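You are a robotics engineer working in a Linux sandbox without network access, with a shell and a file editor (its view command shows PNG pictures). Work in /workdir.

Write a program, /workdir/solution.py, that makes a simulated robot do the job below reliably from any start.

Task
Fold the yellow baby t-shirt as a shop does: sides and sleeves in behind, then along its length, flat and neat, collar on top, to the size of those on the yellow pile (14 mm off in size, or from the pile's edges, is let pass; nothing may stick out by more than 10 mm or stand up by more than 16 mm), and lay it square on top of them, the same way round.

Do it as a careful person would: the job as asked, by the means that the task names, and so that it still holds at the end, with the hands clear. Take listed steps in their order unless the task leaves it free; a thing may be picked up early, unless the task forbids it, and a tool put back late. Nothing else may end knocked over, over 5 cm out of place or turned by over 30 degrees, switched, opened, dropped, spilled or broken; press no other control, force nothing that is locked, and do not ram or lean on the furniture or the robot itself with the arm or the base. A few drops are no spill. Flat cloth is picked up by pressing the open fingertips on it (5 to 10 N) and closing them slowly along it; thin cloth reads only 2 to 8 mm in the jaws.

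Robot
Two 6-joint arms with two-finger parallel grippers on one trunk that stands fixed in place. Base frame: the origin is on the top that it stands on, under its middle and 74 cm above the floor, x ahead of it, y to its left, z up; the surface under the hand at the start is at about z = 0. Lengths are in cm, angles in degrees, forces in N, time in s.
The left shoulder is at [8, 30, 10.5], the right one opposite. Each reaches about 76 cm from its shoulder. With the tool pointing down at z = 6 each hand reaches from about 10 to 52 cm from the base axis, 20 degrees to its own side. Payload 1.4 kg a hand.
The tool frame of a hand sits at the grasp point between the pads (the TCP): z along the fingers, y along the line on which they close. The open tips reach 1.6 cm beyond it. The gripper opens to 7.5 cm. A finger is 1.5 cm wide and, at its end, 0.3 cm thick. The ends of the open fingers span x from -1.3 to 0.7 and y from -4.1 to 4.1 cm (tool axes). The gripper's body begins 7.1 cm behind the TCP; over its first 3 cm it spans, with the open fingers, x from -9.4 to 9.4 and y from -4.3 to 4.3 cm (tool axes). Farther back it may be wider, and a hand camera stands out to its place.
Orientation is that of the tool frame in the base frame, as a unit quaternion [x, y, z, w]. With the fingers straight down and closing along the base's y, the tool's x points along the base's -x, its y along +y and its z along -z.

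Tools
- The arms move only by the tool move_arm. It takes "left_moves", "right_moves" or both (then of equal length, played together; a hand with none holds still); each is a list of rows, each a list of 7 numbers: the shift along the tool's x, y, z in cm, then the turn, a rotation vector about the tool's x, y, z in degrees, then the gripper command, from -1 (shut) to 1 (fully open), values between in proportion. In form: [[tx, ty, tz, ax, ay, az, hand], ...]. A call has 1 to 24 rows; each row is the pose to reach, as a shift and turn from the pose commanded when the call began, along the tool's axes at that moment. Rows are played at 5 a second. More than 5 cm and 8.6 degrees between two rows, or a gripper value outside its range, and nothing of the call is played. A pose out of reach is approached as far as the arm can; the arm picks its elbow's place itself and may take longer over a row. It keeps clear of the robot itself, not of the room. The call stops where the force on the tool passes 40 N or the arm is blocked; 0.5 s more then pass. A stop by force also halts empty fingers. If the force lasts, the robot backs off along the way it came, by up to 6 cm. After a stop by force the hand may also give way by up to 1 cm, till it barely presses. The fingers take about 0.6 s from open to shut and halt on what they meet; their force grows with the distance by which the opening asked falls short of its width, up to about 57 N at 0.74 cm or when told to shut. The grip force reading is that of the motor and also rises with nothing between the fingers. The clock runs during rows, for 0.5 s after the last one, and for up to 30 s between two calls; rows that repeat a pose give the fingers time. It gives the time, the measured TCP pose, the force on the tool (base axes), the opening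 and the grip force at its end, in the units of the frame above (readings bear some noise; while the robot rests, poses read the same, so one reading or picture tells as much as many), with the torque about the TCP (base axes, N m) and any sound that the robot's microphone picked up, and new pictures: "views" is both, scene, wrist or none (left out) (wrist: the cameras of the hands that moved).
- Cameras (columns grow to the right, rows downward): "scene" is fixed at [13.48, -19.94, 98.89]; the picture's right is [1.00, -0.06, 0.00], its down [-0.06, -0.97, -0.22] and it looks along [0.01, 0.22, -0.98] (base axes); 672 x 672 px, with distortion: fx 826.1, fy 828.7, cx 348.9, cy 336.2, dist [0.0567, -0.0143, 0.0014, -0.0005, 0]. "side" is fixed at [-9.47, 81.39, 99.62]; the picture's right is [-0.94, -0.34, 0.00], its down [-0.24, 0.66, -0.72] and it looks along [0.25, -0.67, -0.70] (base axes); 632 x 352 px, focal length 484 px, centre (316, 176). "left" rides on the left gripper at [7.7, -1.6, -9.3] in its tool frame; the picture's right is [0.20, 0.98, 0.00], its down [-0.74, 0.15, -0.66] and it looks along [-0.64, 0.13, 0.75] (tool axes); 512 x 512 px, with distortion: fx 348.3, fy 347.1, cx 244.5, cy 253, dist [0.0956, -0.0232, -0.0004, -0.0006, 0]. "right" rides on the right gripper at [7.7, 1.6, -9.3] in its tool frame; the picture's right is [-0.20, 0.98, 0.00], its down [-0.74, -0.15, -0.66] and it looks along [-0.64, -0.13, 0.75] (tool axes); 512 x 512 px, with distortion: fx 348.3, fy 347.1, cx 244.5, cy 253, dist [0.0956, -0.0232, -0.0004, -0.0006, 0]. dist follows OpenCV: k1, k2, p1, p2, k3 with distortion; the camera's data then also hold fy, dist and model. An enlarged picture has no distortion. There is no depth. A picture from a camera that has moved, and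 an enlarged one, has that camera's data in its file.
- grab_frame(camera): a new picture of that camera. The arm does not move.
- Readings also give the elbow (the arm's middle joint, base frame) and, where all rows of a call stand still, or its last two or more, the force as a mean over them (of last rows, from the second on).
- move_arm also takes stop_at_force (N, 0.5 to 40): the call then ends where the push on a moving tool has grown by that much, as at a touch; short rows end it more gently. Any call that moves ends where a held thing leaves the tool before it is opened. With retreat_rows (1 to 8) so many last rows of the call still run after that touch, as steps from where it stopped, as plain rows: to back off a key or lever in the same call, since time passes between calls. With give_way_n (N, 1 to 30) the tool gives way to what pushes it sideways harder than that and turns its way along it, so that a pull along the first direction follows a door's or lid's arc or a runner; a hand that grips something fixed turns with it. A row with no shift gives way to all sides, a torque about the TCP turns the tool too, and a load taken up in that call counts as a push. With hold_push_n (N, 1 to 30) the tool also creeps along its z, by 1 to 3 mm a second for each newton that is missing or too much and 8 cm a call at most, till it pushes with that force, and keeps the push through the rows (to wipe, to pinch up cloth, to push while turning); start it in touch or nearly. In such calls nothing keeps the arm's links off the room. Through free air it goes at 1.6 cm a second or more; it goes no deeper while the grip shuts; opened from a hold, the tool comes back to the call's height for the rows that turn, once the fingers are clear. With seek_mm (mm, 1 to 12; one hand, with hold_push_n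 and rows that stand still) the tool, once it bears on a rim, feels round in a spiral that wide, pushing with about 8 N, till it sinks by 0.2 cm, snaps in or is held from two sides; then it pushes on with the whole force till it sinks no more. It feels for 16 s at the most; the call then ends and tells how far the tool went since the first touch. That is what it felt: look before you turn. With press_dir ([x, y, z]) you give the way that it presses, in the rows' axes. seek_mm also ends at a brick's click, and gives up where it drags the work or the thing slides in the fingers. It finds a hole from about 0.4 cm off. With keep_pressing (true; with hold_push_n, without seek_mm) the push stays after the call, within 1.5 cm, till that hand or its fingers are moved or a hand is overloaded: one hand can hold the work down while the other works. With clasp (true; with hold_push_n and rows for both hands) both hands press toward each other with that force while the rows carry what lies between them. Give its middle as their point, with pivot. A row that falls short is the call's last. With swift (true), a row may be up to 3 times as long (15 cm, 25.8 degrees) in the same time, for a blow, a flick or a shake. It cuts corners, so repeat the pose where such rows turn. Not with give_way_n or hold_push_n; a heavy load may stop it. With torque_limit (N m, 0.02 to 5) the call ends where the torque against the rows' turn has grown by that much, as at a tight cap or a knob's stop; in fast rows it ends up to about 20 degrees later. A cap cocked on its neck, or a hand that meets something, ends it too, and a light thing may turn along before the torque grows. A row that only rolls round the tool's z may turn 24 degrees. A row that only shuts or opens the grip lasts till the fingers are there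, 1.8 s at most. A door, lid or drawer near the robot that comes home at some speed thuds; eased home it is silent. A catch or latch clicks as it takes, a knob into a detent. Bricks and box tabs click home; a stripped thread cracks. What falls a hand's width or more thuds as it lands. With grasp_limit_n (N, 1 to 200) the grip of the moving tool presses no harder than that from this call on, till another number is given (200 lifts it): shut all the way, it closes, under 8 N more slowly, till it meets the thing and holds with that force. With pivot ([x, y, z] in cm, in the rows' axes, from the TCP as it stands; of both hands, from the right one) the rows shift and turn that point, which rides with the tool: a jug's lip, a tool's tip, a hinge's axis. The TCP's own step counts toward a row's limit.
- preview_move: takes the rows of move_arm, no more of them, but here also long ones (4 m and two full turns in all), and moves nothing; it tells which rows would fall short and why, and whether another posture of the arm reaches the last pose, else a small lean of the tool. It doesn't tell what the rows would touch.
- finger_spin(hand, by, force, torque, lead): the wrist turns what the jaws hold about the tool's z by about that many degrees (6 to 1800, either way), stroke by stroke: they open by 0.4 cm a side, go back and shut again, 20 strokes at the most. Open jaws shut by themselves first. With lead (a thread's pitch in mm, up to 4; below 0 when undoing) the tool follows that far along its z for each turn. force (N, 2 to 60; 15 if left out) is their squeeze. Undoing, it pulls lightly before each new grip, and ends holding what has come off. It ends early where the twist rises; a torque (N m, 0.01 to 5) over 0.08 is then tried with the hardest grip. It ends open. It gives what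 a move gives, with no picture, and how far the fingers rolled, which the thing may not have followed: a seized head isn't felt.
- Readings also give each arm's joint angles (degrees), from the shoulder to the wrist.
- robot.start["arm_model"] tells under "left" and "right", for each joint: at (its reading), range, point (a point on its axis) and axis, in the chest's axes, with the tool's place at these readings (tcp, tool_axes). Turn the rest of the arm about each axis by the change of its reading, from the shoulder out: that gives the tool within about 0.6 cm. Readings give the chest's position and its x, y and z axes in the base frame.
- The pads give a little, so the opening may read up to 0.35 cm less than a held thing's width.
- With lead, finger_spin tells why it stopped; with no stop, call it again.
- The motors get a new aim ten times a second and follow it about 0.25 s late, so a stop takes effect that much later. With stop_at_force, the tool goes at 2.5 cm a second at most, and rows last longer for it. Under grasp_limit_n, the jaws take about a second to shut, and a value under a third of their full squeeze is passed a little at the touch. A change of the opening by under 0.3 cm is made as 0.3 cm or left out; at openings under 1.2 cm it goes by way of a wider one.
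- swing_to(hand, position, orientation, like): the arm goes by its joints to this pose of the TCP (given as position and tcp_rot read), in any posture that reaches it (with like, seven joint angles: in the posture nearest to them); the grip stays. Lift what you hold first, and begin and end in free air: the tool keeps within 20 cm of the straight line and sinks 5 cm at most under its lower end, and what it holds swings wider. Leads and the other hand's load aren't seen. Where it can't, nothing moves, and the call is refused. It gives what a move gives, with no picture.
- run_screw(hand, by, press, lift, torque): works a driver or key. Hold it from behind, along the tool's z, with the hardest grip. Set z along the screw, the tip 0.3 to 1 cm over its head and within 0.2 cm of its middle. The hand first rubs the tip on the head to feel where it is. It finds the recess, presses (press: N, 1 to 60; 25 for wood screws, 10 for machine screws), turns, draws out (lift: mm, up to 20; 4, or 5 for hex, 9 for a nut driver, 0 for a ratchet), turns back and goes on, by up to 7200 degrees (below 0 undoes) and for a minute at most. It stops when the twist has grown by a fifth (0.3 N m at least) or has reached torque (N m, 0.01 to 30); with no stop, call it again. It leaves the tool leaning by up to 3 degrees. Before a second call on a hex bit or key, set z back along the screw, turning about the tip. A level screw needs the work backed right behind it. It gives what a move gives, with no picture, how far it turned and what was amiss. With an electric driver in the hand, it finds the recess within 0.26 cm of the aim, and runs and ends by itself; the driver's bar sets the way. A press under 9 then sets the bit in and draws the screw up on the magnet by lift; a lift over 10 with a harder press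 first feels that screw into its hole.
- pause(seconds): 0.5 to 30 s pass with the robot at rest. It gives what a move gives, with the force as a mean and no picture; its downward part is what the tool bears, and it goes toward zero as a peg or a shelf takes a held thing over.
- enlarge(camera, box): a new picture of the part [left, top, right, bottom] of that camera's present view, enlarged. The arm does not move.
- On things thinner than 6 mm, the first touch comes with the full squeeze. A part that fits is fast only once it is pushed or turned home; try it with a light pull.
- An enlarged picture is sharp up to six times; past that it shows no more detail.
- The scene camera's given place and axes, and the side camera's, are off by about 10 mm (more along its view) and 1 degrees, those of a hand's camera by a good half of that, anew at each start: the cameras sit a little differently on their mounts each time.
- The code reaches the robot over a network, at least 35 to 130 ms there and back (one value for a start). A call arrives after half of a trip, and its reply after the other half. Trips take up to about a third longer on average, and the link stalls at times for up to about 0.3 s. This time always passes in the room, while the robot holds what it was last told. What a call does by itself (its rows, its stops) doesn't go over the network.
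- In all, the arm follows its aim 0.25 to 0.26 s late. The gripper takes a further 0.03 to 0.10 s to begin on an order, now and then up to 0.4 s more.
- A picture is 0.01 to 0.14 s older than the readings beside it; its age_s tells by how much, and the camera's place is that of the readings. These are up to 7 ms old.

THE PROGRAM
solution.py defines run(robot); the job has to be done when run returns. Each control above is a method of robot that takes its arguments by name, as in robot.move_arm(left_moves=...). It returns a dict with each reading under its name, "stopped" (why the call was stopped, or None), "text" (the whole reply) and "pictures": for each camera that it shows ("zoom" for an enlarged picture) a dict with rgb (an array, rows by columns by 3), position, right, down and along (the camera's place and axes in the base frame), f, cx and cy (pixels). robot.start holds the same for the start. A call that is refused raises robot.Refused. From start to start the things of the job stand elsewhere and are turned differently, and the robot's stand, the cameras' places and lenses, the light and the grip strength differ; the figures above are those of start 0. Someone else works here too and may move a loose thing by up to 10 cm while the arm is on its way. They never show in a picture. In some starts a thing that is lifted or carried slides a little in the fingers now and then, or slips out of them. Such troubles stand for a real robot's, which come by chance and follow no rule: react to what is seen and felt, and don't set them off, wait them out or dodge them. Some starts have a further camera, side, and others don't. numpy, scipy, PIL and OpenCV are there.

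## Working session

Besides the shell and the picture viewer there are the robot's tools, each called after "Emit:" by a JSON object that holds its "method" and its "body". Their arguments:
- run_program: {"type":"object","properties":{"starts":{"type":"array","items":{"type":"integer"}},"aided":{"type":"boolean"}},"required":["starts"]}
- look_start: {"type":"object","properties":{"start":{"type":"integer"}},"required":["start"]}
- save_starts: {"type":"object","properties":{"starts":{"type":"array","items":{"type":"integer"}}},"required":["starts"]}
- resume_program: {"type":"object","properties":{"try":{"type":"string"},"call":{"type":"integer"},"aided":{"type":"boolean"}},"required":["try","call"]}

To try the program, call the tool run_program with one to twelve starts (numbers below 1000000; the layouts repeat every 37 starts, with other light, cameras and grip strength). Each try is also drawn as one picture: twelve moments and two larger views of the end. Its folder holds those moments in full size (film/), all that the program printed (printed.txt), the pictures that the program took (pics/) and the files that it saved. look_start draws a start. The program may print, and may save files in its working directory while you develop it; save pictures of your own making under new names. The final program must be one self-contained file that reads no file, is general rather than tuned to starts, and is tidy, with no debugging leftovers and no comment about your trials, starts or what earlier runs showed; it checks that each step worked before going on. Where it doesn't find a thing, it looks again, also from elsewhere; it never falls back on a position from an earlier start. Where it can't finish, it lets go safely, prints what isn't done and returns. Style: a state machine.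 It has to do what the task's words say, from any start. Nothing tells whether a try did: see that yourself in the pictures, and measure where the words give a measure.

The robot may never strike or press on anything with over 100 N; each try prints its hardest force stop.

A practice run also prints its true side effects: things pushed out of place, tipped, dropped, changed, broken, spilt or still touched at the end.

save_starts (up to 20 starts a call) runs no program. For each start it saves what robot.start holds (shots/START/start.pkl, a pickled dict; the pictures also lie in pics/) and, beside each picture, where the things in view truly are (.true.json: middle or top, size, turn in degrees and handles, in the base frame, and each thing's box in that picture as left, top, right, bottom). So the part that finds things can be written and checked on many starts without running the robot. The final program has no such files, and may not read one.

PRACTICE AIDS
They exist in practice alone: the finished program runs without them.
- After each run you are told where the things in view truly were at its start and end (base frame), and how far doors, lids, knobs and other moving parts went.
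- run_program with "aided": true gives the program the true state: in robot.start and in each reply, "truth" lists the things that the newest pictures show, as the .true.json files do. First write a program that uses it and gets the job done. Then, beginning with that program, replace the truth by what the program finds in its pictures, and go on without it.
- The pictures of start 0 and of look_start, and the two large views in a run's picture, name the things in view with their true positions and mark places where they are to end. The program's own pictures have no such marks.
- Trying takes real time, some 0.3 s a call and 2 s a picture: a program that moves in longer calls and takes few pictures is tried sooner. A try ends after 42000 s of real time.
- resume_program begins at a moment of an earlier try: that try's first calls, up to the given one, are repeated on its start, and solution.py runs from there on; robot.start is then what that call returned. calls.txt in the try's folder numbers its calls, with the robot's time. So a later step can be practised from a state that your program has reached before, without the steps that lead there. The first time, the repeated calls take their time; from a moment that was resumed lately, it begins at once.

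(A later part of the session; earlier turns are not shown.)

```bash
cd /workdir && wc -l src/*.py dev/*.py && cat src/motion.py
```

```text
   251 src/hands.py
   367 src/job.py
   461 src/motion.py
   432 src/vision.py
    15 dev/after.py
    15 dev/draw.py
   127 dev/e.py
     5 dev/ed.py
    13 dev/fake.py
    31 dev/g.py
    13 dev/grid.py
    72 dev/h.py
    91 dev/j.py
    13 dev/k.py
     9 dev/last.py
   129 dev/lib.py
   190 dev/mot.py
   305 dev/p.py
     9 dev/row.py
     7 dev/st.py
    78 dev/steps.py
    13 dev/sum.py
    20 dev/tv.py
    18 dev/x.py
  2684 total
import copy
import re

import cv2
import numpy as np
from scipy import ndimage, optimize
from scipy.spatial.transform import Rotation

HANDS = ("left", "right")
SIDE = {"left": 1, "right": -1}
OTHER = {"left": "right", "right": "left"}
PILE_HALF, PILE_HEIGHT = np.array([8.15, 8.9]), 6


class Trouble(Exception):
    """A step did not go as it should."""


# ---------------------------------------------------------------- geometry

def heading(degrees):
    angle = np.radians(degrees)
    return np.stack([np.cos(angle), np.sin(angle)], -1)


def bearing(vector):
    vector = np.asarray(vector)
    return np.degrees(np.arctan2(vector[..., 1], vector[..., 0]))


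def wrap(degrees, period=360):
    return (degrees + period / 2) % period - period / 2


def unit(vector):
    return np.asarray(vector) / max(np.linalg.norm(vector), 1e-9)


def at(point, height):
    return np.array([point[0], point[1], height], float)


def distance(a, b):
    return float(np.linalg.norm(np.subtract(a, b)))


class Frame:
    """Coordinates on the table: across to the left, and along toward the collar."""

    def __init__(self, origin, angle):
        self.origin, self.angle = np.array(origin, float), float(angle)
        self.up, self.left = heading(angle), heading(angle + 90)

    def point(self, across, along):
        return self.origin + np.multiply.outer(across, self.left) + np.multiply.outer(along, self.up)

    def local(self, points):
        return (np.asarray(points) - self.origin) @ np.array([self.left, self.up]).T

    def shifted(self, across, along, turn=0):
        return Frame(self.point(across, along), self.angle + turn)

    def side(self, hand):
        """The sign of across on this hand's side."""
        return SIDE[hand] * np.sign(self.left[1])


# ---------------------------------------------------------------- arms

DOWN = Rotation.from_quat([0, 1, 0, 0])
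TIP = np.array([0, 0, 1.6])
# Balls (x, y, z, radius) round the left hand, from its fingertips, in tool axes.
HAND_BALLS = np.array([[-.5, 3, -4.6, 2.5], [-.5, -3, -4.6, 2.5], [-7, 3.5, -9, 2.5], [-7, -3.5, -9, 2.5],
                       [-2.5, 0, -10, 4], [8.7, -1.8, -12.4, 1.6], [-4.6, 0, -17, 4.2]])
RADII = np.r_[HAND_BALLS[:, 3], 4, 5.2, 3.8, 3.8, 7, 4.5, 4.5, 5]
# Capsules (end, end, radius) round the left half of the robot's fixed parts.
BODY = (((.8, 0, 0), (-.3, 0, 5.7), 5.4), ((-.3, 0, 5.7), (-9, 0, 39), 3.2),
        ((6, 30, 0), (6, 30, 11.8), 6.5), ((5.5, 23.6, 3.5), (5.5, 36.4, 3.5), 5.4))
FARTHEST_X = 55.5


def tool_rotation(turns):
    """Tool orientations from rows of (yaw, lean of the fingers along x, along y)."""
    yaw, along_x, along_y = np.radians(np.atleast_2d(turns)).T
    zero = 0 * yaw
    return (Rotation.from_rotvec(np.c_[along_y, -along_x, zero])
            * Rotation.from_rotvec(np.c_[zero, zero, yaw]) * DOWN)


def tool_turns(rotation):
    """The inverse of tool_rotation."""
    fingers = rotation.apply([0, 0, 1])
    lean = np.degrees(np.arccos(np.clip(-fingers[2], -1, 1))) * unit(fingers[:2])
    upright = (tool_rotation([0, *lean])[0] * DOWN.inv()).inv() * rotation
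    return np.r_[bearing(-upright.apply([1, 0, 0])), lean]


def turn_between(nodes, others):
    """The angle that the tool would turn through from each node to the other, at its fastest rate."""
    shares = np.linspace(0, 1, 5)[:, None, None]
    rotations = [tool_rotation(turns[:, 3:]) for turns in nodes + shares * (others - nodes)]
    return 4 * np.degrees(np.max([(a.inv() * b).magnitude() for a, b in zip(rotations, rotations[1:])], 0))


def body_gap(balls):
    centres = balls[..., :9, :].copy()
    centres[..., 1] = np.abs(centres[..., 1])
    gap = np.inf
    for start, end, radius in BODY:
        axis = np.subtract(end, start)
        share = np.clip((centres - start) @ axis / (axis @ axis), 0, 1)
        apart = np.linalg.norm(centres - start - share[..., None] * axis, axis=-1)
        gap = np.minimum(gap, (apart - radius - RADII[:9]).min((-1, -2)))
    return gap


def arm_gap(balls, others):
    squares = (balls ** 2).sum(-1)[..., None] + (others ** 2).sum(-1)[:, None] - 2 * balls @ others.transpose(0, 2, 1)
    return (np.sqrt(np.maximum(squares, 0)) - RADII[:, None] - RADII).min((-1, -2, -3))


class Arm:
    """Closed-form kinematics of one arm, whose joints may stand at offsets from their readings."""

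    def __init__(self, model, chest):
        joints = [0, 1, 3, 4, 5, 6]
        self.point, self.axis = (np.array(model["point"]) + chest)[joints], np.array(model["axis"])[joints]
        self.range, self.at = np.array(model["range"])[joints], np.array(model["at"])[joints]
        axes, point, axis = np.array(model["tool_axes"]).T, self.point, self.axis
        self.tip, self.rotation = np.array(model["tcp"]) + chest + axes @ TIP, Rotation.from_matrix(axes)
        wrist = point[5] + axis[5] * ((point[4] - point[5]) @ axis[5])
        self.base, self.wrist = point[0][:2], axes.T @ (wrist - self.tip) * [1, 0, 1]
        chain = np.array([[distance(p[:2], self.base), p[2]] for p in (*point[1:4], wrist)])
        self.shoulder, self.links = chain[0], np.linalg.norm(np.diff(chain, axis=0), axis=1)
        self.sign = np.round([axis[0][2], 1, 1, 1, axis[4][0], axis[5][2]])
        self.zero, self.offsets, self.shift = np.zeros(6), np.zeros(6), np.zeros(3)
        self.zero = self.at - self.solve(self.tip, axes[None])[0][0]

    def with_errors(self, errors):
        """This arm with six joint offsets, and with its fingertips off by the other three errors at the first pose."""
        arm = copy.copy(self)
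        arm.offsets = errors[:6]
        arm.shift = self.tip + errors[6:] - arm.forward(self.at[None])[0][0]
        return arm

    def forward(self, angles):
        """The fingertips and the tool's orientation at rows of joint readings."""
        tip, rotation = self.tip, self.rotation
        for point, axis, change in zip(self.point[::-1], self.axis[::-1], (angles + self.offsets - self.at).T[::-1]):
            turn = Rotation.from_rotvec(np.outer(change, axis), degrees=True)
            tip, rotation = point + turn.apply(tip - point), turn * rotation
        return tip + self.shift, rotation

    def radial(self, point):
        return bearing(np.asarray(point)[..., :2] - self.base)

    def solve(self, tip, axes):
        """Joint readings, their least margin to a limit, and the balls round the arm."""
        upper, fore, last = self.links
        wrist = tip - self.shift + axes @ self.wrist
        reach = np.linalg.norm(wrist[:, :2] - self.base, axis=1)
        out = (wrist[:, :2] - self.base) / reach[:, None]
        fingers = axes[:, :, 2]
        sideways = fingers[:, 1] * out[:, 0] - fingers[:, 0] * out[:, 1]
        pitch = np.arctan2(fingers[:, 2], (fingers[:, :2] * out).sum(1))
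        pitch -= 2 * np.pi * (pitch > np.pi / 2)
        knuckle = np.c_[reach - last * np.cos(pitch), wrist[:, 2] - last * np.sin(pitch)]
        span = knuckle - self.shoulder
        cosine = ((span ** 2).sum(1) - upper ** 2 - fore ** 2) / (2 * upper * fore)
        bend = np.arccos(np.clip(cosine, -1, 1))
        rise = np.arctan2(span[:, 1], span[:, 0]) + np.arctan2(fore * np.sin(bend), upper + fore * np.cos(bend))
        normal = np.c_[-np.sin(pitch)[:, None] * out, np.cos(pitch)]
        roll = np.arctan2(-(axes[:, :, 1] * normal).sum(1), -(axes[:, :, 0] * normal).sum(1))
        angles = np.degrees(np.c_[np.arctan2(out[:, 1], out[:, 0]), -rise, bend, rise - bend - pitch,
                                  np.arcsin(np.clip(sideways, -1, 1)), roll]) * self.sign + self.zero - self.offsets
        margin = np.minimum(angles - self.range[:, 0], self.range[:, 1] - angles).min(1)
        margin = np.minimum.reduce([margin, 300 * (.995 - np.abs(cosine)), 4 * (reach - 5)])
        elbow = self.shoulder + upper * np.c_[np.cos(rise), np.sin(rise)]
        shoulder, elbow, knuckle = (np.c_[self.base + p[:, :1] * out, p[:, 1]]
                                    for p in (0 * elbow + self.shoulder, elbow, knuckle))
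        hand = tip[..., None, :] + (axes @ (HAND_BALLS[:, :3] * [1, np.sign(self.base[1]), 1]).T).transpose(0, 2, 1)
        links = [wrist + 6 * normal, knuckle, .7 * knuckle + .3 * elbow, .4 * knuckle + .6 * elbow, elbow,
                 .7 * elbow + .3 * shoulder, .45 * elbow + .55 * shoulder, .2 * elbow + .8 * shoulder]
        return angles, margin, np.concatenate([hand, np.stack(links, 1)], 1)


# ---------------------------------------------------------------- planning and moving

# Weights on straying from the wished yaw, lean along the jaws' line and lean across it, and on swapping the fingers.
FREE, LOOSE, HOLD, STEADY = (0, .1, .1, 0), (.1, .1, .1, 0), (1, .4, .4, 0), (1, 1, 1, 0)
EXACT, AIMED, TOUCH, LEVEL = (3, 6, 6, 0), (20, 40, 40, 500), (4, 80, 4, 0), (150, 200, 400, 0)
YAW_STEPS, LEAN_STEPS = np.arange(-180, 180, 15.), np.arange(-40, 41, 8.)
STRAYS = np.stack(np.meshgrid(YAW_STEPS, LEAN_STEPS, LEAN_STEPS, indexing="ij"), -1)


class Stop:
    """A place on a hand's path: fingertips, the line the jaws close on, and the fingers' lean."""

    def __init__(self, tip, jaws=None, firm=FREE, lean=(0, 0), speed=22):
        self.tip, self.lean = np.array(tip, float), np.array(lean, float)
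        self.jaws, self.firm, self.speed = jaws, firm, speed

    def shifted(self, by):
        return Stop(self.tip + by, self.jaws, self.firm, self.lean, self.speed)


class Plan:
    """Nodes (tip, yaw, lean) for each hand; marks are the nodes of the stops."""

    def __init__(self, nodes, speeds, marks, cost, clash):
        self.nodes, self.speeds, self.marks, self.cost, self.clash = nodes, speeds, marks, cost, clash
        self.done = 0

    @property
    def feasible(self):
        return self.clash < .8


class Motion:
    """Plans hand orientations that keep the arms clear, and plays the paths."""

    def __init__(self, robot):
        self.robot, self.reading = robot, robot.start
        chest = np.array(robot.start["chest position"])
        self.model = {h: Arm(robot.start["arm_model"][h], chest) for h in HANDS}
        self.arm = dict(self.model)
        self.aim = {h: self.measured(h) for h in HANDS}
        self.grip = {h: self.opening(h) for h in HANDS}
        self.pile, self.pile_top, self.farthest, self.astray = None, PILE_HEIGHT, FARTHEST_X, set()

    def opening(self, hand):
        return self.reading[hand + "_opening"]

    def read_pose(self, hand):
        rotation = Rotation.from_quat([self.reading[hand + "_tcp_rot"]])
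        return np.array(self.reading[hand + "_position"]) + rotation.apply(TIP), rotation

    def joints(self, hand):
        tip, rotation = self.read_pose(hand)
        return self.model[hand].solve(tip, rotation.as_matrix())[0]

    def true_node(self, hand, joints):
        tip, rotation = self.arm[hand].forward(joints)
        return np.r_[tip[0], tool_turns(rotation[0])]

    def measured(self, hand):
        return self.true_node(hand, self.joints(hand))

    def tip(self, hand):
        return self.measured(hand)[:3]

    def commands(self, hand, nodes):
        """The TCP places and orientations to ask for, so that the hand truly gets to these nodes."""
        joints = self.arm[hand].solve(nodes[:, :3], tool_rotation(nodes[:, 3:]).as_matrix())[0]
        tips, rotations = self.model[hand].forward(joints)
        return tips - rotations.apply(TIP), rotations

    def correct(self, hand, errors):
        """From now on, allow for these errors of an arm."""
        aim = self.aim[hand]
        joints = self.arm[hand].solve(aim[:3], tool_rotation(aim[3:]).as_matrix())[0]
        self.arm[hand] = self.model[hand].with_errors(errors)
        self.aim[hand] = self.true_node(hand, joints)

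    def postures(self, hand, tip, axes):
        """The joints' margin, and the balls round the arm both as it truly stands and as the robot reads it."""
        joints, margin, balls = self.arm[hand].solve(tip, axes)
        tip, rotation = self.model[hand].forward(joints)
        return margin, np.stack([balls, self.model[hand].solve(tip, rotation.as_matrix())[2]], 1)

    def balls(self, hand, node):
        return self.postures(hand, node[:3], tool_rotation(node[3:]).as_matrix())[1][0]

    def plan(self, paths):
        """paths gives equally many stops for each hand that moves."""
        steps, marks = [], []
        for i in range(len(next(iter(paths.values())))):
            count = 1
            for hand, path in paths.items():
                way = distance(path[i].tip, path[i - 1].tip if i else self.aim[hand][:3])
                free = FREE in (path[i].firm, path[max(i - 1, 0)].firm)
                turn = 0 if free else abs(wrap(path[i].jaws - path[max(i - 1, 0)].jaws))
                count = max(count, int(np.ceil(max(way / 5, turn / 40))), 4 * (free and (i == 0 or way > 8)))
            steps.append(count)
            marks.append(sum(steps))
        wishes = {h: self.wishes(h, path, marks) for h, path in paths.items()}
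        options = {h: [self.options(h, *node) for node in zip(*wishes[h])] for h in paths}
        balls = {h: [self.balls(h, self.aim[h])] * marks[-1] if h not in paths else None for h in HANDS}
        best = None
        for first in paths:
            nodes, costs, trial = {}, {}, dict(balls)
            for hand in (first, OTHER[first], first) if len(paths) == 2 else (first,):
                nodes[hand], trial[hand], costs[hand] = self.search(
                    hand, wishes[hand][0], options[hand], trial[OTHER[hand]])
            cost, clash = sum(c[0] for c in costs.values()), max(c[1] for c in costs.values())
            if best is None or cost < best.cost:
                speeds = np.repeat([stop.speed for stop in paths[first]], steps)
                best = Plan(nodes, speeds, marks, cost, clash)
            if clash <= 0:
                break
        return best

    def wishes(self, hand, path, marks):
        """The wished node, and its weights, at each step of the path; free moves bow round the arm's foot."""
        arm, start, steps = self.arm[hand], self.aim[hand], np.arange(1, marks[-1] + 1)
        stops = np.array([np.r_[start[:3], start[4:]]] + [
            np.r_[s.tip, s.lean + (s.firm[1] <= 1) * np.clip(2 * (s.tip[2] - 13), 0, 50) * heading(arm.radial(s.tip))]
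            for s in path])
        nodes = np.array([np.interp(steps, [0] + marks, column) for column in stops.T]).T
        places, yaws, before = [0], [start[3]], None
        for stop, mark in zip(path, marks):
            if stop.jaws is not None or mark == marks[-1]:
                yaw = arm.radial(stop.tip) if stop.jaws is None else stop.jaws + 90
                held = before is not None and FREE not in (before.firm, stop.firm)
                places.append(mark)
                yaws.append(yaws[-1] + (wrap(stop.jaws - before.jaws) if held else
                                      wrap(yaw - yaws[-1], 360 if stop.firm[3] else 180)))
                before = stop
        firm = np.array([FREE] + [stop.firm for stop in path])
        ahead = np.searchsorted(marks, steps) + 1
        weights = np.where(np.isin(steps, marks)[:, None], firm[ahead], np.minimum(firm[ahead], firm[ahead - 1]))
        reach = np.interp(steps, [0] + marks, np.linalg.norm(stops[:, :2] - arm.base, axis=1))
        turn = np.interp(steps, [0] + marks, arm.radial(stops))
        free = weights[:, 0] == 0
        nodes[free, :2] = (arm.base + reach[:, None] * heading(turn))[free]
        return np.insert(nodes, 3, np.interp(steps, places, yaws), axis=1), weights

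    def options(self, hand, node, weights):
        """Cost, clearance and balls of every orientation near the wished one."""
        strays = STRAYS.reshape(-1, 3)
        usable = np.flatnonzero(np.abs(wrap(strays[:, 0], 180)) <= (45 if weights[0] else 90))
        margin, balls = self.postures(hand, node[:3], tool_rotation(node[3:] + strays[usable]).as_matrix())
        keep = margin >= min(-3, np.sort(margin)[-30])
        usable, strays, margin, balls = usable[keep], strays[usable[keep]], margin[keep], balls[keep]
        under = balls[:, 0, 2:12, 2] - RADII[2:12]
        if self.pile is not None:
            beyond = np.abs(self.pile.local(balls[:, 0, 2:12, :2])) - PILE_HALF
            beside = np.linalg.norm(np.maximum(beyond, 0), axis=-1) - RADII[2:12] - 2
            under = np.minimum(under, np.maximum(beside, under - self.pile_top - 1.5))
        gap = np.minimum.reduce([body_gap(balls), under.min(1) + .5, (margin - 5) / 2,
                                 self.farthest - (balls[:, 0, :, 0] + RADII).max(1) + 1.5])
        along = (strays[:, 1:] * heading(node[3] + strays[:, 0] + 90)).sum(1)
        across = (strays[:, 1:] ** 2).sum(1) - along ** 2
        cost = (weights[0] * (wrap(strays[:, 0], 180) / 20) ** 2 + (weights[1] * along ** 2 + weights[2] * across) / 400
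                + weights[3] * (np.abs(strays[:, 0]) > 90) + .1 * (wrap(node[3] + strays[:, 0] - self.arm[hand].radial(node)) / 90) ** 2)
        return usable, cost, gap, balls

    def search(self, hand, wishes, options, others):
        """The cheapest smooth chain of orientations, by dynamic programming."""
        yaw_change = np.abs(wrap(YAW_STEPS[:, None] - YAW_STEPS))
        lean_cost = ((LEAN_STEPS[:, None] - LEAN_STEPS) / 16) ** 2
        changes = ((yaw_change / 45) ** 2 + 1e4 * (yaw_change > 60), lean_cost, lean_cost)
        total = np.full(STRAYS.shape[:3], 1e6)
        total[tuple(np.array(total.shape) // 2)] = 0
        tables, gaps = [], []
        for k, (usable, cost, gap, balls) in enumerate(options):
            if others is not None:
                gap = np.minimum(gap, arm_gap(balls, others[k]) - .5)
            for axis, change in enumerate(changes):
                total = np.moveaxis((np.moveaxis(total, axis, -1)[..., None] + change).min(-2), -1, axis)
            own = np.full(total.size, 1e5)
            own[usable] = cost + 4 * np.maximum(0, 1.5 - gap) ** 2
            total = total + own.reshape(total.shape)
            tables.append(total)
            gaps.append(gap)
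        nodes, balls, clash, onward = [], [], -np.inf, 0
        for k in reversed(range(len(options))):
            best = np.argmin(tables[k] + onward)
            i, j, m = np.unravel_index(best, total.shape)
            onward = changes[0][i][:, None, None] + changes[1][j][:, None] + changes[2][m]
            option = min(np.searchsorted(options[k][0], best), len(gaps[k]) - 1)
            nodes.insert(0, wishes[k] + np.r_[0, 0, 0, STRAYS[i, j, m]])
            balls.insert(0, options[k][3][option])
            clash = max(clash, -gaps[k][option] if options[k][0][option] == best else 99)
        nodes = np.array([self.aim[hand]] + nodes)
        nodes[:, 3] = np.degrees(np.unwrap(np.radians(nodes[:, 3])))
        return nodes, balls, (total.min(), clash)

    def play(self, plan, upto=-1, **options):
        """Go on along a plan up to one of its stops."""
        if not plan.feasible:
            raise Trouble("no clear path for the arms")
        first, last = plan.done, plan.marks[upto]
        nodes = {h: np.vstack([self.aim[h], n[first + 1:last + 1]]) for h, n in plan.nodes.items()}
        for n in nodes.values():
            n[0, 3] = n[1, 3] + wrap(n[0, 3] - n[1, 3])
        rows = np.full(last - first, 1e-3)
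        for n in nodes.values():
            shifts = np.linalg.norm(np.diff(n[:, :3], axis=0), axis=1)
            rows = np.maximum.reduce([rows, shifts * 5 / plan.speeds[first:last], turn_between(n[:-1], n[1:]) / 7.5])
        clock = np.r_[0, np.cumsum(rows)]
        ends = clock[[0] + [m - first for m in plan.marks if first < m <= last]]
        times = np.concatenate([np.linspace(a, b, int(np.ceil(b - a)) + 1)[1:] for a, b in zip(ends, ends[1:])])
        plan.done = last
        self.send({h: np.array([np.interp(times, clock, c) for c in n.T]).T for h, n in nodes.items()}, **options)

    def go(self, paths, **options):
        self.play(self.plan(paths), **options)

    def shift(self, shifts, rows=1, **options):
        """A short straight move with the orientation kept."""
        self.send({h: self.aim[h] + np.linspace(0, np.r_[by, 0, 0, 0], rows + 1)[1:] for h, by in shifts.items()},
                  **options)

    def send(self, nodes, opening=None, over=1, views="none", **options):
        """Play nodes as rows; the jaws go to the opening over the first rows."""
        detours = 0
        while count := len(next(iter(nodes.values()))):
            moves, grips = {}, {}
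            for hand, n in nodes.items():
                places, rotations = self.commands(hand, np.vstack([self.aim[hand], n[:24]]))
                back = rotations[0].inv()
                grips[hand] = np.interp(np.arange(1, len(places)), [0, over],
                                        [self.grip[hand], self.grip[hand] if opening is None else opening])
                moves[hand + "_moves"] = np.c_[back.apply(places[1:] - places[0]),
                                               (back * rotations[1:]).as_rotvec(degrees=True),
                                               np.clip(grips[hand] / 3.75 - 1, -1, 1)].tolist()
            try:
                self.reading = self.robot.move_arm(**moves, **options, views=views if count <= 24 else "none")
            except self.robot.Refused as refusal:
                raise Trouble(f"move refused: {refusal}")
            short = re.search(r"out of reach[^\n]*?row (\d+)[^\n]*?short by ([\d.]+)", self.reading["text"])
            row = int(short.group(1)) if short else min(count, 24)
            for hand, n in nodes.items():
                self.aim[hand], self.grip[hand] = n[row - 1].copy(), grips[hand][row - 1]
                if self.reading["stopped"] or f"{hand} hand out of reach" in self.reading["text"]:
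                    kept = 3 * (not self.reading["stopped"] and float(short.group(2)) < .8)
                    self.aim[hand][kept:] = self.measured(hand)[kept:]
                    self.astray.add(hand)
            if self.reading["stopped"]:
                raise Trouble(self.reading["stopped"])
            if not short:
                nodes = {h: n[24:] for h, n in nodes.items()}
                continue
            detours += 1
            if row >= count and all(distance(self.aim[h][:3], n[-1, :3]) < 1.5 for h, n in nodes.items()):
                return
            if detours > 3:
                raise Trouble("a pose is out of reach")
            nodes = self.rejoined({h: n[min(row + 1, count - 1):] for h, n in nodes.items()})

    def settle(self):
        """After a move was cut short, command the intended pose anew, since rows count from the last command."""
        while self.astray:
            hand = self.astray.pop()
            places, rotations = self.commands(hand, self.aim[hand][None])
            try:
                self.reading = self.robot.swing_to(
                    hand=hand, position=places[0].tolist(), orientation=rotations[0].as_quat().tolist(),
                    like=list(self.reading[hand + "_joint angles"]))
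            except self.robot.Refused:
                self.aim[hand] = self.measured(hand)

    def rejoined(self, nodes):
        """Nodes with rows put before them that lead there from the present pose."""
        steps = {}
        for hand, n in nodes.items():
            self.aim[hand][3] = n[0, 3] + wrap(self.aim[hand][3] - n[0, 3])
            steps[hand] = n[0] - self.aim[hand]
        rows = 1 + int(max(max(np.linalg.norm(s[:3]) / 3, np.linalg.norm(s[3:]) / 5) for s in steps.values()))
        return {h: np.vstack([np.linspace(self.aim[h], n[0], rows + 1)[1:], n[1:]]) for h, n in nodes.items()}
```

```bash
cd /workdir && cat src/vision.py
```

```text
from motion import *

# ---------------------------------------------------------------- pictures

UNSEEN, TABLE, CLOTH, OTHER_THING, GREY = range(5)
FINGER_POINT = np.array([.6, .15, 1.6])
SIGHTED_POINT = np.array([-.18, 0, -.12])
USUAL_ERRORS = np.array([.7, .7, .7, 3.5, 1.3, 1.3, .15, .15, .15])
CLOTH_HEIGHT = .4


def colour_labels(rgb):
    """Sort pixels by their hue, with the wood of the table as the colour reference."""
    smooth = cv2.GaussianBlur(rgb.astype(np.float32), (0, 0), 1)
    red, green, blue = np.log(smooth + 4).transpose(2, 0, 1)
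    cold, warm = green - red, green - blue
    dim = smooth.max(2) < .42 * np.percentile(smooth.max(2), 75)
    off_wood = cold + .45 * warm + .075
    wood = ~dim & (cold < -.1) & (warm > .1) & (warm < .55) & (np.abs(off_wood) < .13)
    wood_warm = .3
    if wood.mean() > .05:
        off_wood, wood_warm = off_wood - np.median(off_wood[wood]), np.median(warm[wood])
    labels = np.full(cold.shape, OTHER_THING, np.uint8)
    labels[(warm > .05) & (off_wood > -.08) & ((off_wood < .065) | (cold < -.14))] = TABLE
    labels[(np.hypot(cold, warm) < .13) | dim] = GREY
    labels[(warm > .37 + wood_warm / 2) & (off_wood > .1) & (cold < -.06) & (smooth.max(2) > 30)] = CLOTH
    return labels


class View:
    """A picture with its camera."""

    def __init__(self, picture):
        self.rgb, self.position = picture["rgb"], np.array(picture["position"], float)
        self.axes = np.array([picture["right"], picture["down"], picture["along"]], float)
        self.lens = np.array([[picture["f"], 0, picture["cx"]], [0, picture.get("fy", picture["f"]), picture["cy"]],
                              [0, 0, 1]], float)
        self.dist = np.array(picture.get("dist", np.zeros(5)), float)
        self.labels = colour_labels(self.rgb)

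    def moved(self, change, pivot=None):
        """The view with its camera shifted (cm) and turned (degrees) about a point."""
        other, turn = copy.copy(self), Rotation.from_rotvec(change[3:], degrees=True)
        pivot = self.position if pivot is None else pivot
        other.position, other.axes = pivot + turn.apply(self.position - pivot) + change[:3], turn.apply(self.axes)
        return other

    def blank(self, frame, half, height):
        """Leave out what a box standing on the table covers in the picture."""
        steps = np.linspace(-1, 1, 9)
        across, along, up = (a.ravel() for a in np.meshgrid(steps * half[0], steps * half[1], (0, height)))
        points = np.c_[frame.point(across, along), up]
        points = points[(points - self.position) @ self.axes[2] > 2]
        if len(points):
            hull = cv2.convexHull(np.clip(self.pixels(points), -2000, 2000).astype(np.int32))
            cv2.fillConvexPoly(self.labels, hull, GREY)
        return self

    def blank_balls(self, centres, radii):
        for centre, radius in zip(centres, radii):
            depth = (centre - self.position) @ self.axes[2]
            if depth > radius:
                cv2.circle(self.labels, np.clip(self.pixels(centre), -5000, 5000).astype(int).tolist(),
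                           int(self.lens[0, 0] * radius / depth), GREY, -1)

    def sees(self, points):
        pixels = self.pixels(points)
        return np.all((pixels > 0) & (pixels < self.rgb.shape[1::-1]))

    def pixels(self, points):
        local = (points - self.position) @ self.axes.T
        flat = local[..., :2] / np.maximum(local[..., 2:], 1e-3)
        square = np.minimum((flat ** 2).sum(-1, keepdims=True), 2)
        flat = flat * (1 + self.dist[0] * square + self.dist[1] * square ** 2)
        return flat * np.diag(self.lens)[:2] + self.lens[:2, 2]

    def rays(self, pixels):
        flat = cv2.undistortPoints(np.array(pixels, float).reshape(-1, 1, 2), self.lens, self.dist)[:, 0]
        return np.c_[flat, np.ones(len(flat))]

    def ground(self, rays, height):
        """Where rays meet a level plane."""
        rays = rays @ self.axes
        return self.position[:2] + rays[:, :2] * (height - self.position[2]) / np.minimum(rays[:, 2:], -.05)


def footprint():
    """Points and outward normals on the outlines of the robot's pole foot and arm plates."""
    marks = [(*at(5.2 * way - [.1, 0], .6), *way) for way in heading(np.arange(-110, 111, 10))]
    for sign in (1, -1):
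        for end in (9.96, -9.96):
            marks += [(6 + x, sign * 30 + end, .2, 0, np.sign(end)) for x in np.linspace(-2.5, 2.5, 9)]
            marks += [(6 + 3.4 * x, sign * 30 + share * end, .2, x, 0)
                      for x in (1, -1) for share in np.linspace(.55, .9, 6)]
    marks = np.array(marks)
    return marks[:, :3], np.c_[marks[:, 3:], np.zeros(len(marks))]


class Calibration:
    """The scene camera's true place, told by where the robot's own feet show in its picture."""

    def __init__(self, picture):
        given = View(picture)
        grey = ndimage.binary_closing(given.labels == GREY, iterations=4, border_value=1)
        self.gap = np.where(grey, .5 - ndimage.distance_transform_edt(grey), ndimage.distance_transform_edt(~grey) - .5)
        marks, normals = footprint()
        shifts = np.stack(np.meshgrid(*[np.arange(-6, 6.1, .3)] * 2, [0]), -1).reshape(-1, 1, 3)

        def on_edge(view, points):
            return (self.gaps(view, points + .8 * normals) > 0) & (self.gaps(view, points - .8 * normals) < 0)

        self.change = np.r_[shifts[np.argmax(on_edge(given, marks - shifts).sum(1)), 0], 0, 0, 0]
        for _ in range(3):
            shown = marks[on_edge(given.moved(self.change), marks)]
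            self.change = optimize.least_squares(lambda change: np.r_[
                np.arcsinh(self.gaps(given.moved(change), shown)) / 2, change / [1.2, 1.2, 3, 1.2, 1.2, 1.2]],
                self.change).x

    def gaps(self, view, points):
        """Pixels from the edge of something grey, below zero on it."""
        pixels = np.moveaxis(view.pixels(points)[..., ::-1], -1, 0)
        return ndimage.map_coordinates(self.gap, pixels, order=1)

    def view(self, picture):
        return View(picture).moved(self.change)


def sighted_tip(view, empty, tip, fingers):
    """The point of the shut fingers in a scene picture: the foremost pixels that are darker than without the hand."""
    expected = view.pixels(tip)
    way = unit(expected - view.pixels(tip - fingers))
    now, before = (cv2.GaussianBlur(v.rgb[..., 0].astype(np.float32), (0, 0), .6) for v in (view, empty))
    dark = np.argwhere(ndimage.binary_opening(now < .55 * before))[:, ::-1]
    dark = dark[np.linalg.norm(dark - expected, axis=1) < 50]
    if len(dark) < 50:
        return None
    behind = (dark @ way).max() - dark @ way
    point = dark[behind < 1].mean(0)
    middle = dark[(behind < 5) & (np.linalg.norm(dark - point, axis=1) < 16)].mean(0)
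    return middle + way * ((point - middle) @ way)


def arm_errors(model, view, joints, pixels):
    """The errors of an arm that best explain where its fingertips were sighted, and how many sightings agree."""
    def misses(errors):
        tips, rotations = model.with_errors(errors).forward(joints)
        return (view.pixels(tips + rotations.apply(SIGHTED_POINT)) - pixels) / 2

    errors = optimize.least_squares(lambda e: np.r_[np.arcsinh(misses(e).ravel()), e / USUAL_ERRORS], np.zeros(9)).x
    return errors, np.sum(np.linalg.norm(misses(errors), axis=1) < 3)


def fingertip_pixel(view, expected):
    """The point of the dark finger that reaches up into a wrist picture near the expected pixel."""
    left, top = np.maximum(np.round(expected).astype(int) - [45, 45], 0)
    patch = cv2.GaussianBlur(view.rgb[top:top + 130, left:left + 90].max(2), (0, 0), 1)
    dark = patch < (np.percentile(patch[:40], 30) + np.percentile(patch[90:], 15)) / 2
    parts = ndimage.label(dark)[0]
    rows, columns = np.nonzero(parts == np.argmax(np.bincount(parts[-1], minlength=2)[1:]) + 1)
    if len(rows) < 400 or rows.min() < 3:
        return None
    return np.array([left + columns[rows <= rows.min() + 2].mean(), top + rows.min()])


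def mount_error(view, position, rotation, opening):
    """How far a wrist camera sits from its given place, in its own axes, told by the fingertips."""
    tips = position + rotation.apply((FINGER_POINT + [0, opening / 2, 0]) * [[1, 1, 1], [1, -1, 1]])
    seen = [fingertip_pixel(view, pixel) for pixel in view.pixels(tips)]
    if any(pixel is None for pixel in seen):
        return None
    fit = optimize.least_squares(lambda shift: np.r_[
        (view.pixels(tips - shift @ view.axes) - seen).ravel() / 2, shift / .6], np.zeros(3))
    return fit.x if fit.cost < 15 else None


# ---------------------------------------------------------------- the table from above

CELL = .2
GRID = np.stack(np.meshgrid(np.arange(-8, 64, CELL), np.arange(-68, 68, CELL), indexing="ij"), -1)


def cells(points):
    return np.moveaxis((np.asarray(points)[..., :2] - GRID[0, 0]) / CELL, -1, 0)


def look_up(grid, points, order=0):
    return ndimage.map_coordinates(grid, cells(points), order=order, mode="nearest")


def disc(radius):
    return cv2.getStructuringElement(cv2.MORPH_ELLIPSE, (2 * round(radius / CELL) + 1,) * 2)


def grown(mask, radius):
    return cv2.dilate(mask.astype(np.uint8), disc(radius)) > 0


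def shrunk(mask, radius):
    return ~grown(~mask, radius)


class Map:
    """Labels and colours on a level plane; each view fills in what is still hidden."""

    def __init__(self, views, height=CLOTH_HEIGHT):
        self.height, self.labels = height, np.full(GRID.shape[:2], UNSEEN, np.uint8)
        self.rgb, self.view = np.zeros((*GRID.shape[:2], 3), np.uint8), views[0]
        for view in views:
            self.add(view)

    def add(self, view):
        points = np.dstack([GRID, np.full(GRID.shape[:2], self.height)])
        pixels = view.pixels(points).astype(np.float32)
        labels = cv2.remap(view.labels, pixels, None, cv2.INTER_NEAREST)
        labels[np.linalg.norm(GRID - view.position[:2], axis=-1) > 2.2 * (view.position[2] - self.height)] = UNSEEN
        hidden = grown(shrunk(np.isin(self.labels, (UNSEEN, GREY)), 2.5), 3)
        fill = (self.labels == UNSEEN) | (hidden & ~np.isin(labels, (UNSEEN, GREY)))
        self.labels[fill] = labels[fill]
        self.rgb[fill] = cv2.remap(view.rgb, pixels, None, cv2.INTER_LINEAR)[fill]

    def far_edge(self):
        """How far ahead the table is seen to end; endless where the picture ends first."""
        middle = self.labels[:, np.abs(GRID[0, :, 1]) < 20]
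        seen, top = (middle != UNSEEN).mean(1), np.isin(middle, (TABLE, CLOTH)).mean(1)
        beyond = (GRID[:, 0, 0] > 35) & (seen > .2) & (top < .3 * seen)
        return GRID[np.argmax(beyond), 0, 0] if beyond.any() else np.inf

    def shapes(self):
        """The pieces of yellow cloth, largest first; a print on them counts as cloth."""
        cloth = grown(shrunk(self.labels == CLOTH, .2), .2)
        plain = grown(shrunk((self.labels == TABLE) & ~grown(cloth, .2), .4), .6)
        if not cloth.any():
            return []
        plain |= self.rgb.max(2) < .6 * np.median(self.rgb.max(2)[cloth])
        parts, count = ndimage.label(~plain & ~cloth)
        small = np.bincount(parts.ravel()) * CELL ** 2 < 70
        prints = small[parts] & shrunk(grown(cloth, 4), 4)
        parts, count = ndimage.label(ndimage.binary_fill_holes(cloth | grown(shrunk(prints, .2), .4) & ~plain))
        areas = np.bincount(parts.ravel()) * CELL ** 2
        return [Shape(parts == i, self) for i in np.argsort(-areas[1:]) + 1 if areas[i] > 60]


class Shape:
    """One piece of cloth on a map."""

    def __init__(self, mask, table):
        self.mask, self.map = mask, table
        self.area, self.centre = mask.sum() * CELL ** 2, GRID[mask].mean(0)
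        self.gap = cv2.GaussianBlur(CELL * np.where(mask, .5 - ndimage.distance_transform_edt(mask),
                                                    ndimage.distance_transform_edt(~mask) - .5), (0, 0), 1)
        contour = max(cv2.findContours(mask.astype(np.uint8), cv2.RETR_EXTERNAL, cv2.CHAIN_APPROX_NONE)[0], key=len)
        ring = ndimage.gaussian_filter1d(GRID[contour[:, 0, 1], contour[:, 0, 0]], 1.5, axis=0, mode="wrap")
        along = np.r_[0, np.cumsum(np.linalg.norm(np.diff(ring, axis=0), axis=1))]
        ring = np.array([np.interp(np.arange(0, along[-1], .25), along, column) for column in ring.T]).T
        tangent = bearing(np.roll(ring, -2, 0) - np.roll(ring, 2, 0))
        self.outward = heading(tangent - 90)
        self.outline = ring + CELL / 2 * self.outward
        self.hidden = grown(shrunk(np.isin(table.labels, (UNSEEN, GREY)) & ~mask, .6), 1.2)
        self.seen = ~look_up(self.hidden, self.outline)

    def gaps(self, points):
        """Distance outside the outline; below zero inside."""
        return look_up(self.gap, points, 1)

    def farthest(self, direction):
        return self.outline[np.argmax(self.outline @ direction)]

    def edge(self, start, direction):
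        """Where a line from inside leaves the cloth."""
        line = start + np.arange(0, 30, .05)[:, None] * direction
        inside = np.flatnonzero(self.gaps(line) < 0)
        return line[inside[-1] if len(inside) else 0]

    def reach(self, frame, sign, low, high):
        """How far out the cloth goes to one side of a frame, between two places along it."""
        across, along = frame.local(self.outline).T
        return (sign * across[(along > low) & (along < high)]).max(initial=0)

    def top(self):
        """The top of a stack, without the sides that the camera sees below it."""
        eye = self.map.view.position
        foot = GRID + (eye[:2] - GRID) * (self.map.height - 1) / (eye[2] - 1)
        mask = self.mask & look_up(self.mask | self.hidden, foot)
        return Shape(mask, self.map) if mask.sum() > .3 * self.mask.sum() else self

    def print_frame(self):
        """Where the print shows, and which way is up by it: the duck sits above blue waves."""
        red, green, blue = np.log(self.map.rgb + 4.).transpose(2, 0, 1)
        spots = shrunk(self.mask, .4) & (green > np.median(green[self.mask]) - .5)
        pale = spots & (green - blue < .45 * np.median((green - blue)[self.mask]))
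        white = shrunk(pale & (green > np.median(green[self.mask]) + .08), .2)
        waves = pale & (green < np.median(green[self.mask]) + .05) & (red - green < .04) & ~grown(white, .6)
        if white.sum() * CELL ** 2 < .5:
            return None
        centre = GRID[white].mean(0)
        below = GRID[waves].mean(0) if waves.sum() * CELL ** 2 > .3 else self.centre
        return Frame(centre, bearing(centre - below))

    def straight_run(self, start, step, longest=10):
        """How far the outline goes on straight from one of its points."""
        points = np.take(self.outline, start + step * np.arange(2, 4 * longest + 1), axis=0, mode="wrap")
        for count in range(4, len(points)):
            if np.abs((points[:count] - points[0]) @ heading(bearing(points[count] - points[0]) + 90)).max() > .5:
                break
        return (count + 2) / 4

    def cuffs(self):
        """Corners with a stitch line along a short end and a long straight side: (score, corner, end, side)."""
        ring, shade = self.outline, np.log(self.map.rgb[..., :2].sum(2) + 10.)
        bend = wrap(bearing(np.roll(ring, -6, 0) - ring) - bearing(ring - np.roll(ring, 6, 0)))
        found = []
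        for i in np.flatnonzero((bend == ndimage.maximum_filter1d(bend, 11, mode="wrap")) & (bend > 40) & self.seen):
            for step in (1, -1):
                end, side = (unit(ring[(i + far) % len(ring)] - ring[(i + near) % len(ring)])
                             for near, far in ((2 * step, 9 * step), (-2 * step, -14 * step)))
                inward = heading(bearing(end) + 90 * step)
                depths, runs = np.meshgrid(np.arange(.5, 2.6, .1), np.arange(.4, 2.2, .2))
                valley = 0
                for skew in (-.25, 0, .25):
                    spots = (ring[(i + 2 * step) % len(ring)] + runs[..., None] * end
                             + (depths + skew * (runs - 1.3))[..., None] * inward)
                    profile = look_up(shade, spots, 1)
                    dips = np.minimum(profile[:, :-8], profile[:, 8:]) - profile[:, 4:-4]
                    valley = max(valley, np.percentile(dips, 25, axis=0).max())
                score = ((.2 + min(valley / .06, 1)) * (min(self.straight_run(i, -step), 8) / 8) ** 2
                         * (1 if self.straight_run(i, step) < 9 else .3) * (1 if abs(end @ side) < .6 else .3))
                found.append((score, ring[i], end, side))
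        return found

    def both_cuffs(self, frame):
        """The likeliest cuff far out on each side of a frame, its left one first."""
        found, pair = self.cuffs(), []
        for sign in (1, -1):
            widest = (sign * frame.local(self.outline)[:, 0]).max()
            pair.append(max(found, key=lambda c: (c[0] + .1) * np.exp((sign * frame.local(c[1])[0] - widest) / 4)))
        return pair


# ---------------------------------------------------------------- fitting outlines

class Pattern:
    """A symmetric outline, from named edges of its left half that run from the hem to the collar."""

    def __init__(self, *edges):
        points, normals, names = [], [], []
        for name, start, end in edges:
            count = max(2, round(distance(start, end) / .8))
            points += list(np.linspace(start, end, 2 * count + 1)[1::2])
            normals += [heading(bearing(np.subtract(end, start)) - 90)] * count
            names += [name] * count
        self.points, self.normals = (np.vstack([half, np.multiply(half, [-1, 1])]) for half in (points, normals))
        self.names = np.array(names * 2)

    def misses(self, shape, frame):
        """How far each point of the pattern lies outside the cloth."""
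        return shape.gaps(frame.point(*self.points.T))

    def fit(self, shape, angles=np.arange(0, 360, 10), trusted=None, side=0, stretch=0):
        """The frame in which the pattern, or its trusted edges, best matches the cloth; it may stretch by a share."""
        use = np.isin(self.names, trusted or self.names) & (side * self.points[:, 0] >= -5)
        points, normals = self.points[use], self.normals[use]
        shifts = np.stack(np.meshgrid(*[np.arange(-12, 12.1, 1.2)] * 2), -1).reshape(-1, 1, 2)
        trials = []
        for angle in angles:
            frame = Frame(shape.centre, angle)
            frame = Frame(frame.point(*-self.points.mean(0)), angle)
            outer, inner = (frame.point(*(points + depth * normals)[::2].T) + shifts for depth in (1, -1))
            miss = np.abs(look_up(shape.gap, outer) - 1) + np.abs(look_up(shape.gap, inner) + 1)
            cost = np.where(look_up(shape.hidden, outer), 2, np.minimum(miss, 4)).mean(1)
            trials.append((cost.min(), *(frame.origin + shifts[np.argmin(cost), 0]), angle, 0, 0))

        def misses(pose):
            spots = Frame(pose[:2], pose[2]).point(*(points * (1 + stretch * pose[3:])).T)
            return np.r_[np.where(look_up(shape.hidden, spots), .6, shape.gaps(spots)), (pose - guess) / [30, 30, 30, 4, 4]]

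        fits = []
        for _, *guess in sorted(trials)[:3]:
            pose = np.array(guess)
            for scale in (1, .4):
                fit = optimize.least_squares(misses, pose, loss="cauchy", f_scale=scale, x_scale=[1, 1, 4, 1, 1])
                pose = fit.x
            fits.append((fit.cost, *pose))
        x, y, angle = min(fits)[1:4]
        return Frame((x, y), angle)

    def share(self, shape, frame, names=None, side=0, within=1.3):
        """The share of the visible points of some edges that lie on the outline."""
        use = np.isin(self.names, names or self.names) & (side * self.points[:, 0] >= 0)
        use &= ~look_up(shape.hidden, frame.point(*self.points.T))
        return np.mean(np.abs(self.misses(shape, frame)[use]) < within) if use.any() else 0


def register(view, tip, shape, reach, search):
    """Lay a wrist view over a shape: the corrected view, its shift at the fingertips, and how well it fits."""
    height = shape.map.height
    cloth = ndimage.binary_fill_holes(cv2.morphologyEx((view.labels == CLOTH).astype(np.uint8), cv2.MORPH_OPEN,
                                                       np.ones((5, 5), np.uint8)))
    bare = cv2.erode(((view.labels != GREY) & ~cloth).astype(np.uint8), np.ones((7, 7), np.uint8)) > 0
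    edge = cloth & ~ndimage.binary_erosion(cloth, border_value=1) & ndimage.binary_dilation(bare, iterations=7)
    lattice = np.zeros_like(cloth)
    lattice[4::9, 4::9] = True

    def rays_of(mask, every=1):
        pixels = np.argwhere(mask)[::every, ::-1]
        rays = view.rays(pixels) if len(pixels) else np.zeros((0, 3))
        return rays[np.linalg.norm(view.ground(rays, height) - tip[:2], axis=1) < reach]

    edges, inside, outside = rays_of(edge, 3), rays_of(cloth & lattice), rays_of(bare & lattice)
    if len(edges) < 20:
        return view, np.zeros(2), 0
    shifts = np.stack(np.meshgrid(*[np.arange(-search, search + .1, .5)] * 2), -1).reshape(-1, 1, 2)
    cost = .01 * (shifts[:, 0] ** 2).sum(1) / search
    for rays, low, high, sign in ((edges, -1.5, 1.5, 1), (inside, 0, 1.5, 1), (outside, -1.5, 0, 1)):
        if len(rays):
            spots = view.ground(rays, height) + shifts
            miss = np.abs(np.clip(look_up(shape.gap, spots), low, high))
            cost = cost + np.where(look_up(shape.hidden, spots), .4 * (low < 0 < high), miss).mean(1)
    change = np.r_[shifts[np.argmin(cost), 0], 0, 0, 0, 0]
    guess, spread = change.copy(), np.array([1, 1, .4, 3, 3, 3])
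    edges = edges[~look_up(shape.hidden, view.moved(change, tip).ground(edges, height))]
    if len(edges) < 20:
        return view, np.zeros(2), 0
    weights = np.sqrt(40 / len(edges))

    def misses(change):
        return shape.gaps(view.moved(change, tip).ground(edges, height))

    for scale in (.8, .3):
        change = optimize.least_squares(lambda c: np.r_[
            weights * np.sign(misses(c)) * np.sqrt(np.log1p((misses(c) / scale) ** 2)), (c - guess) / spread],
            change, x_scale=spread).x
    return view.moved(change, tip), change[:2], np.mean(np.abs(misses(change)) < .4)
```

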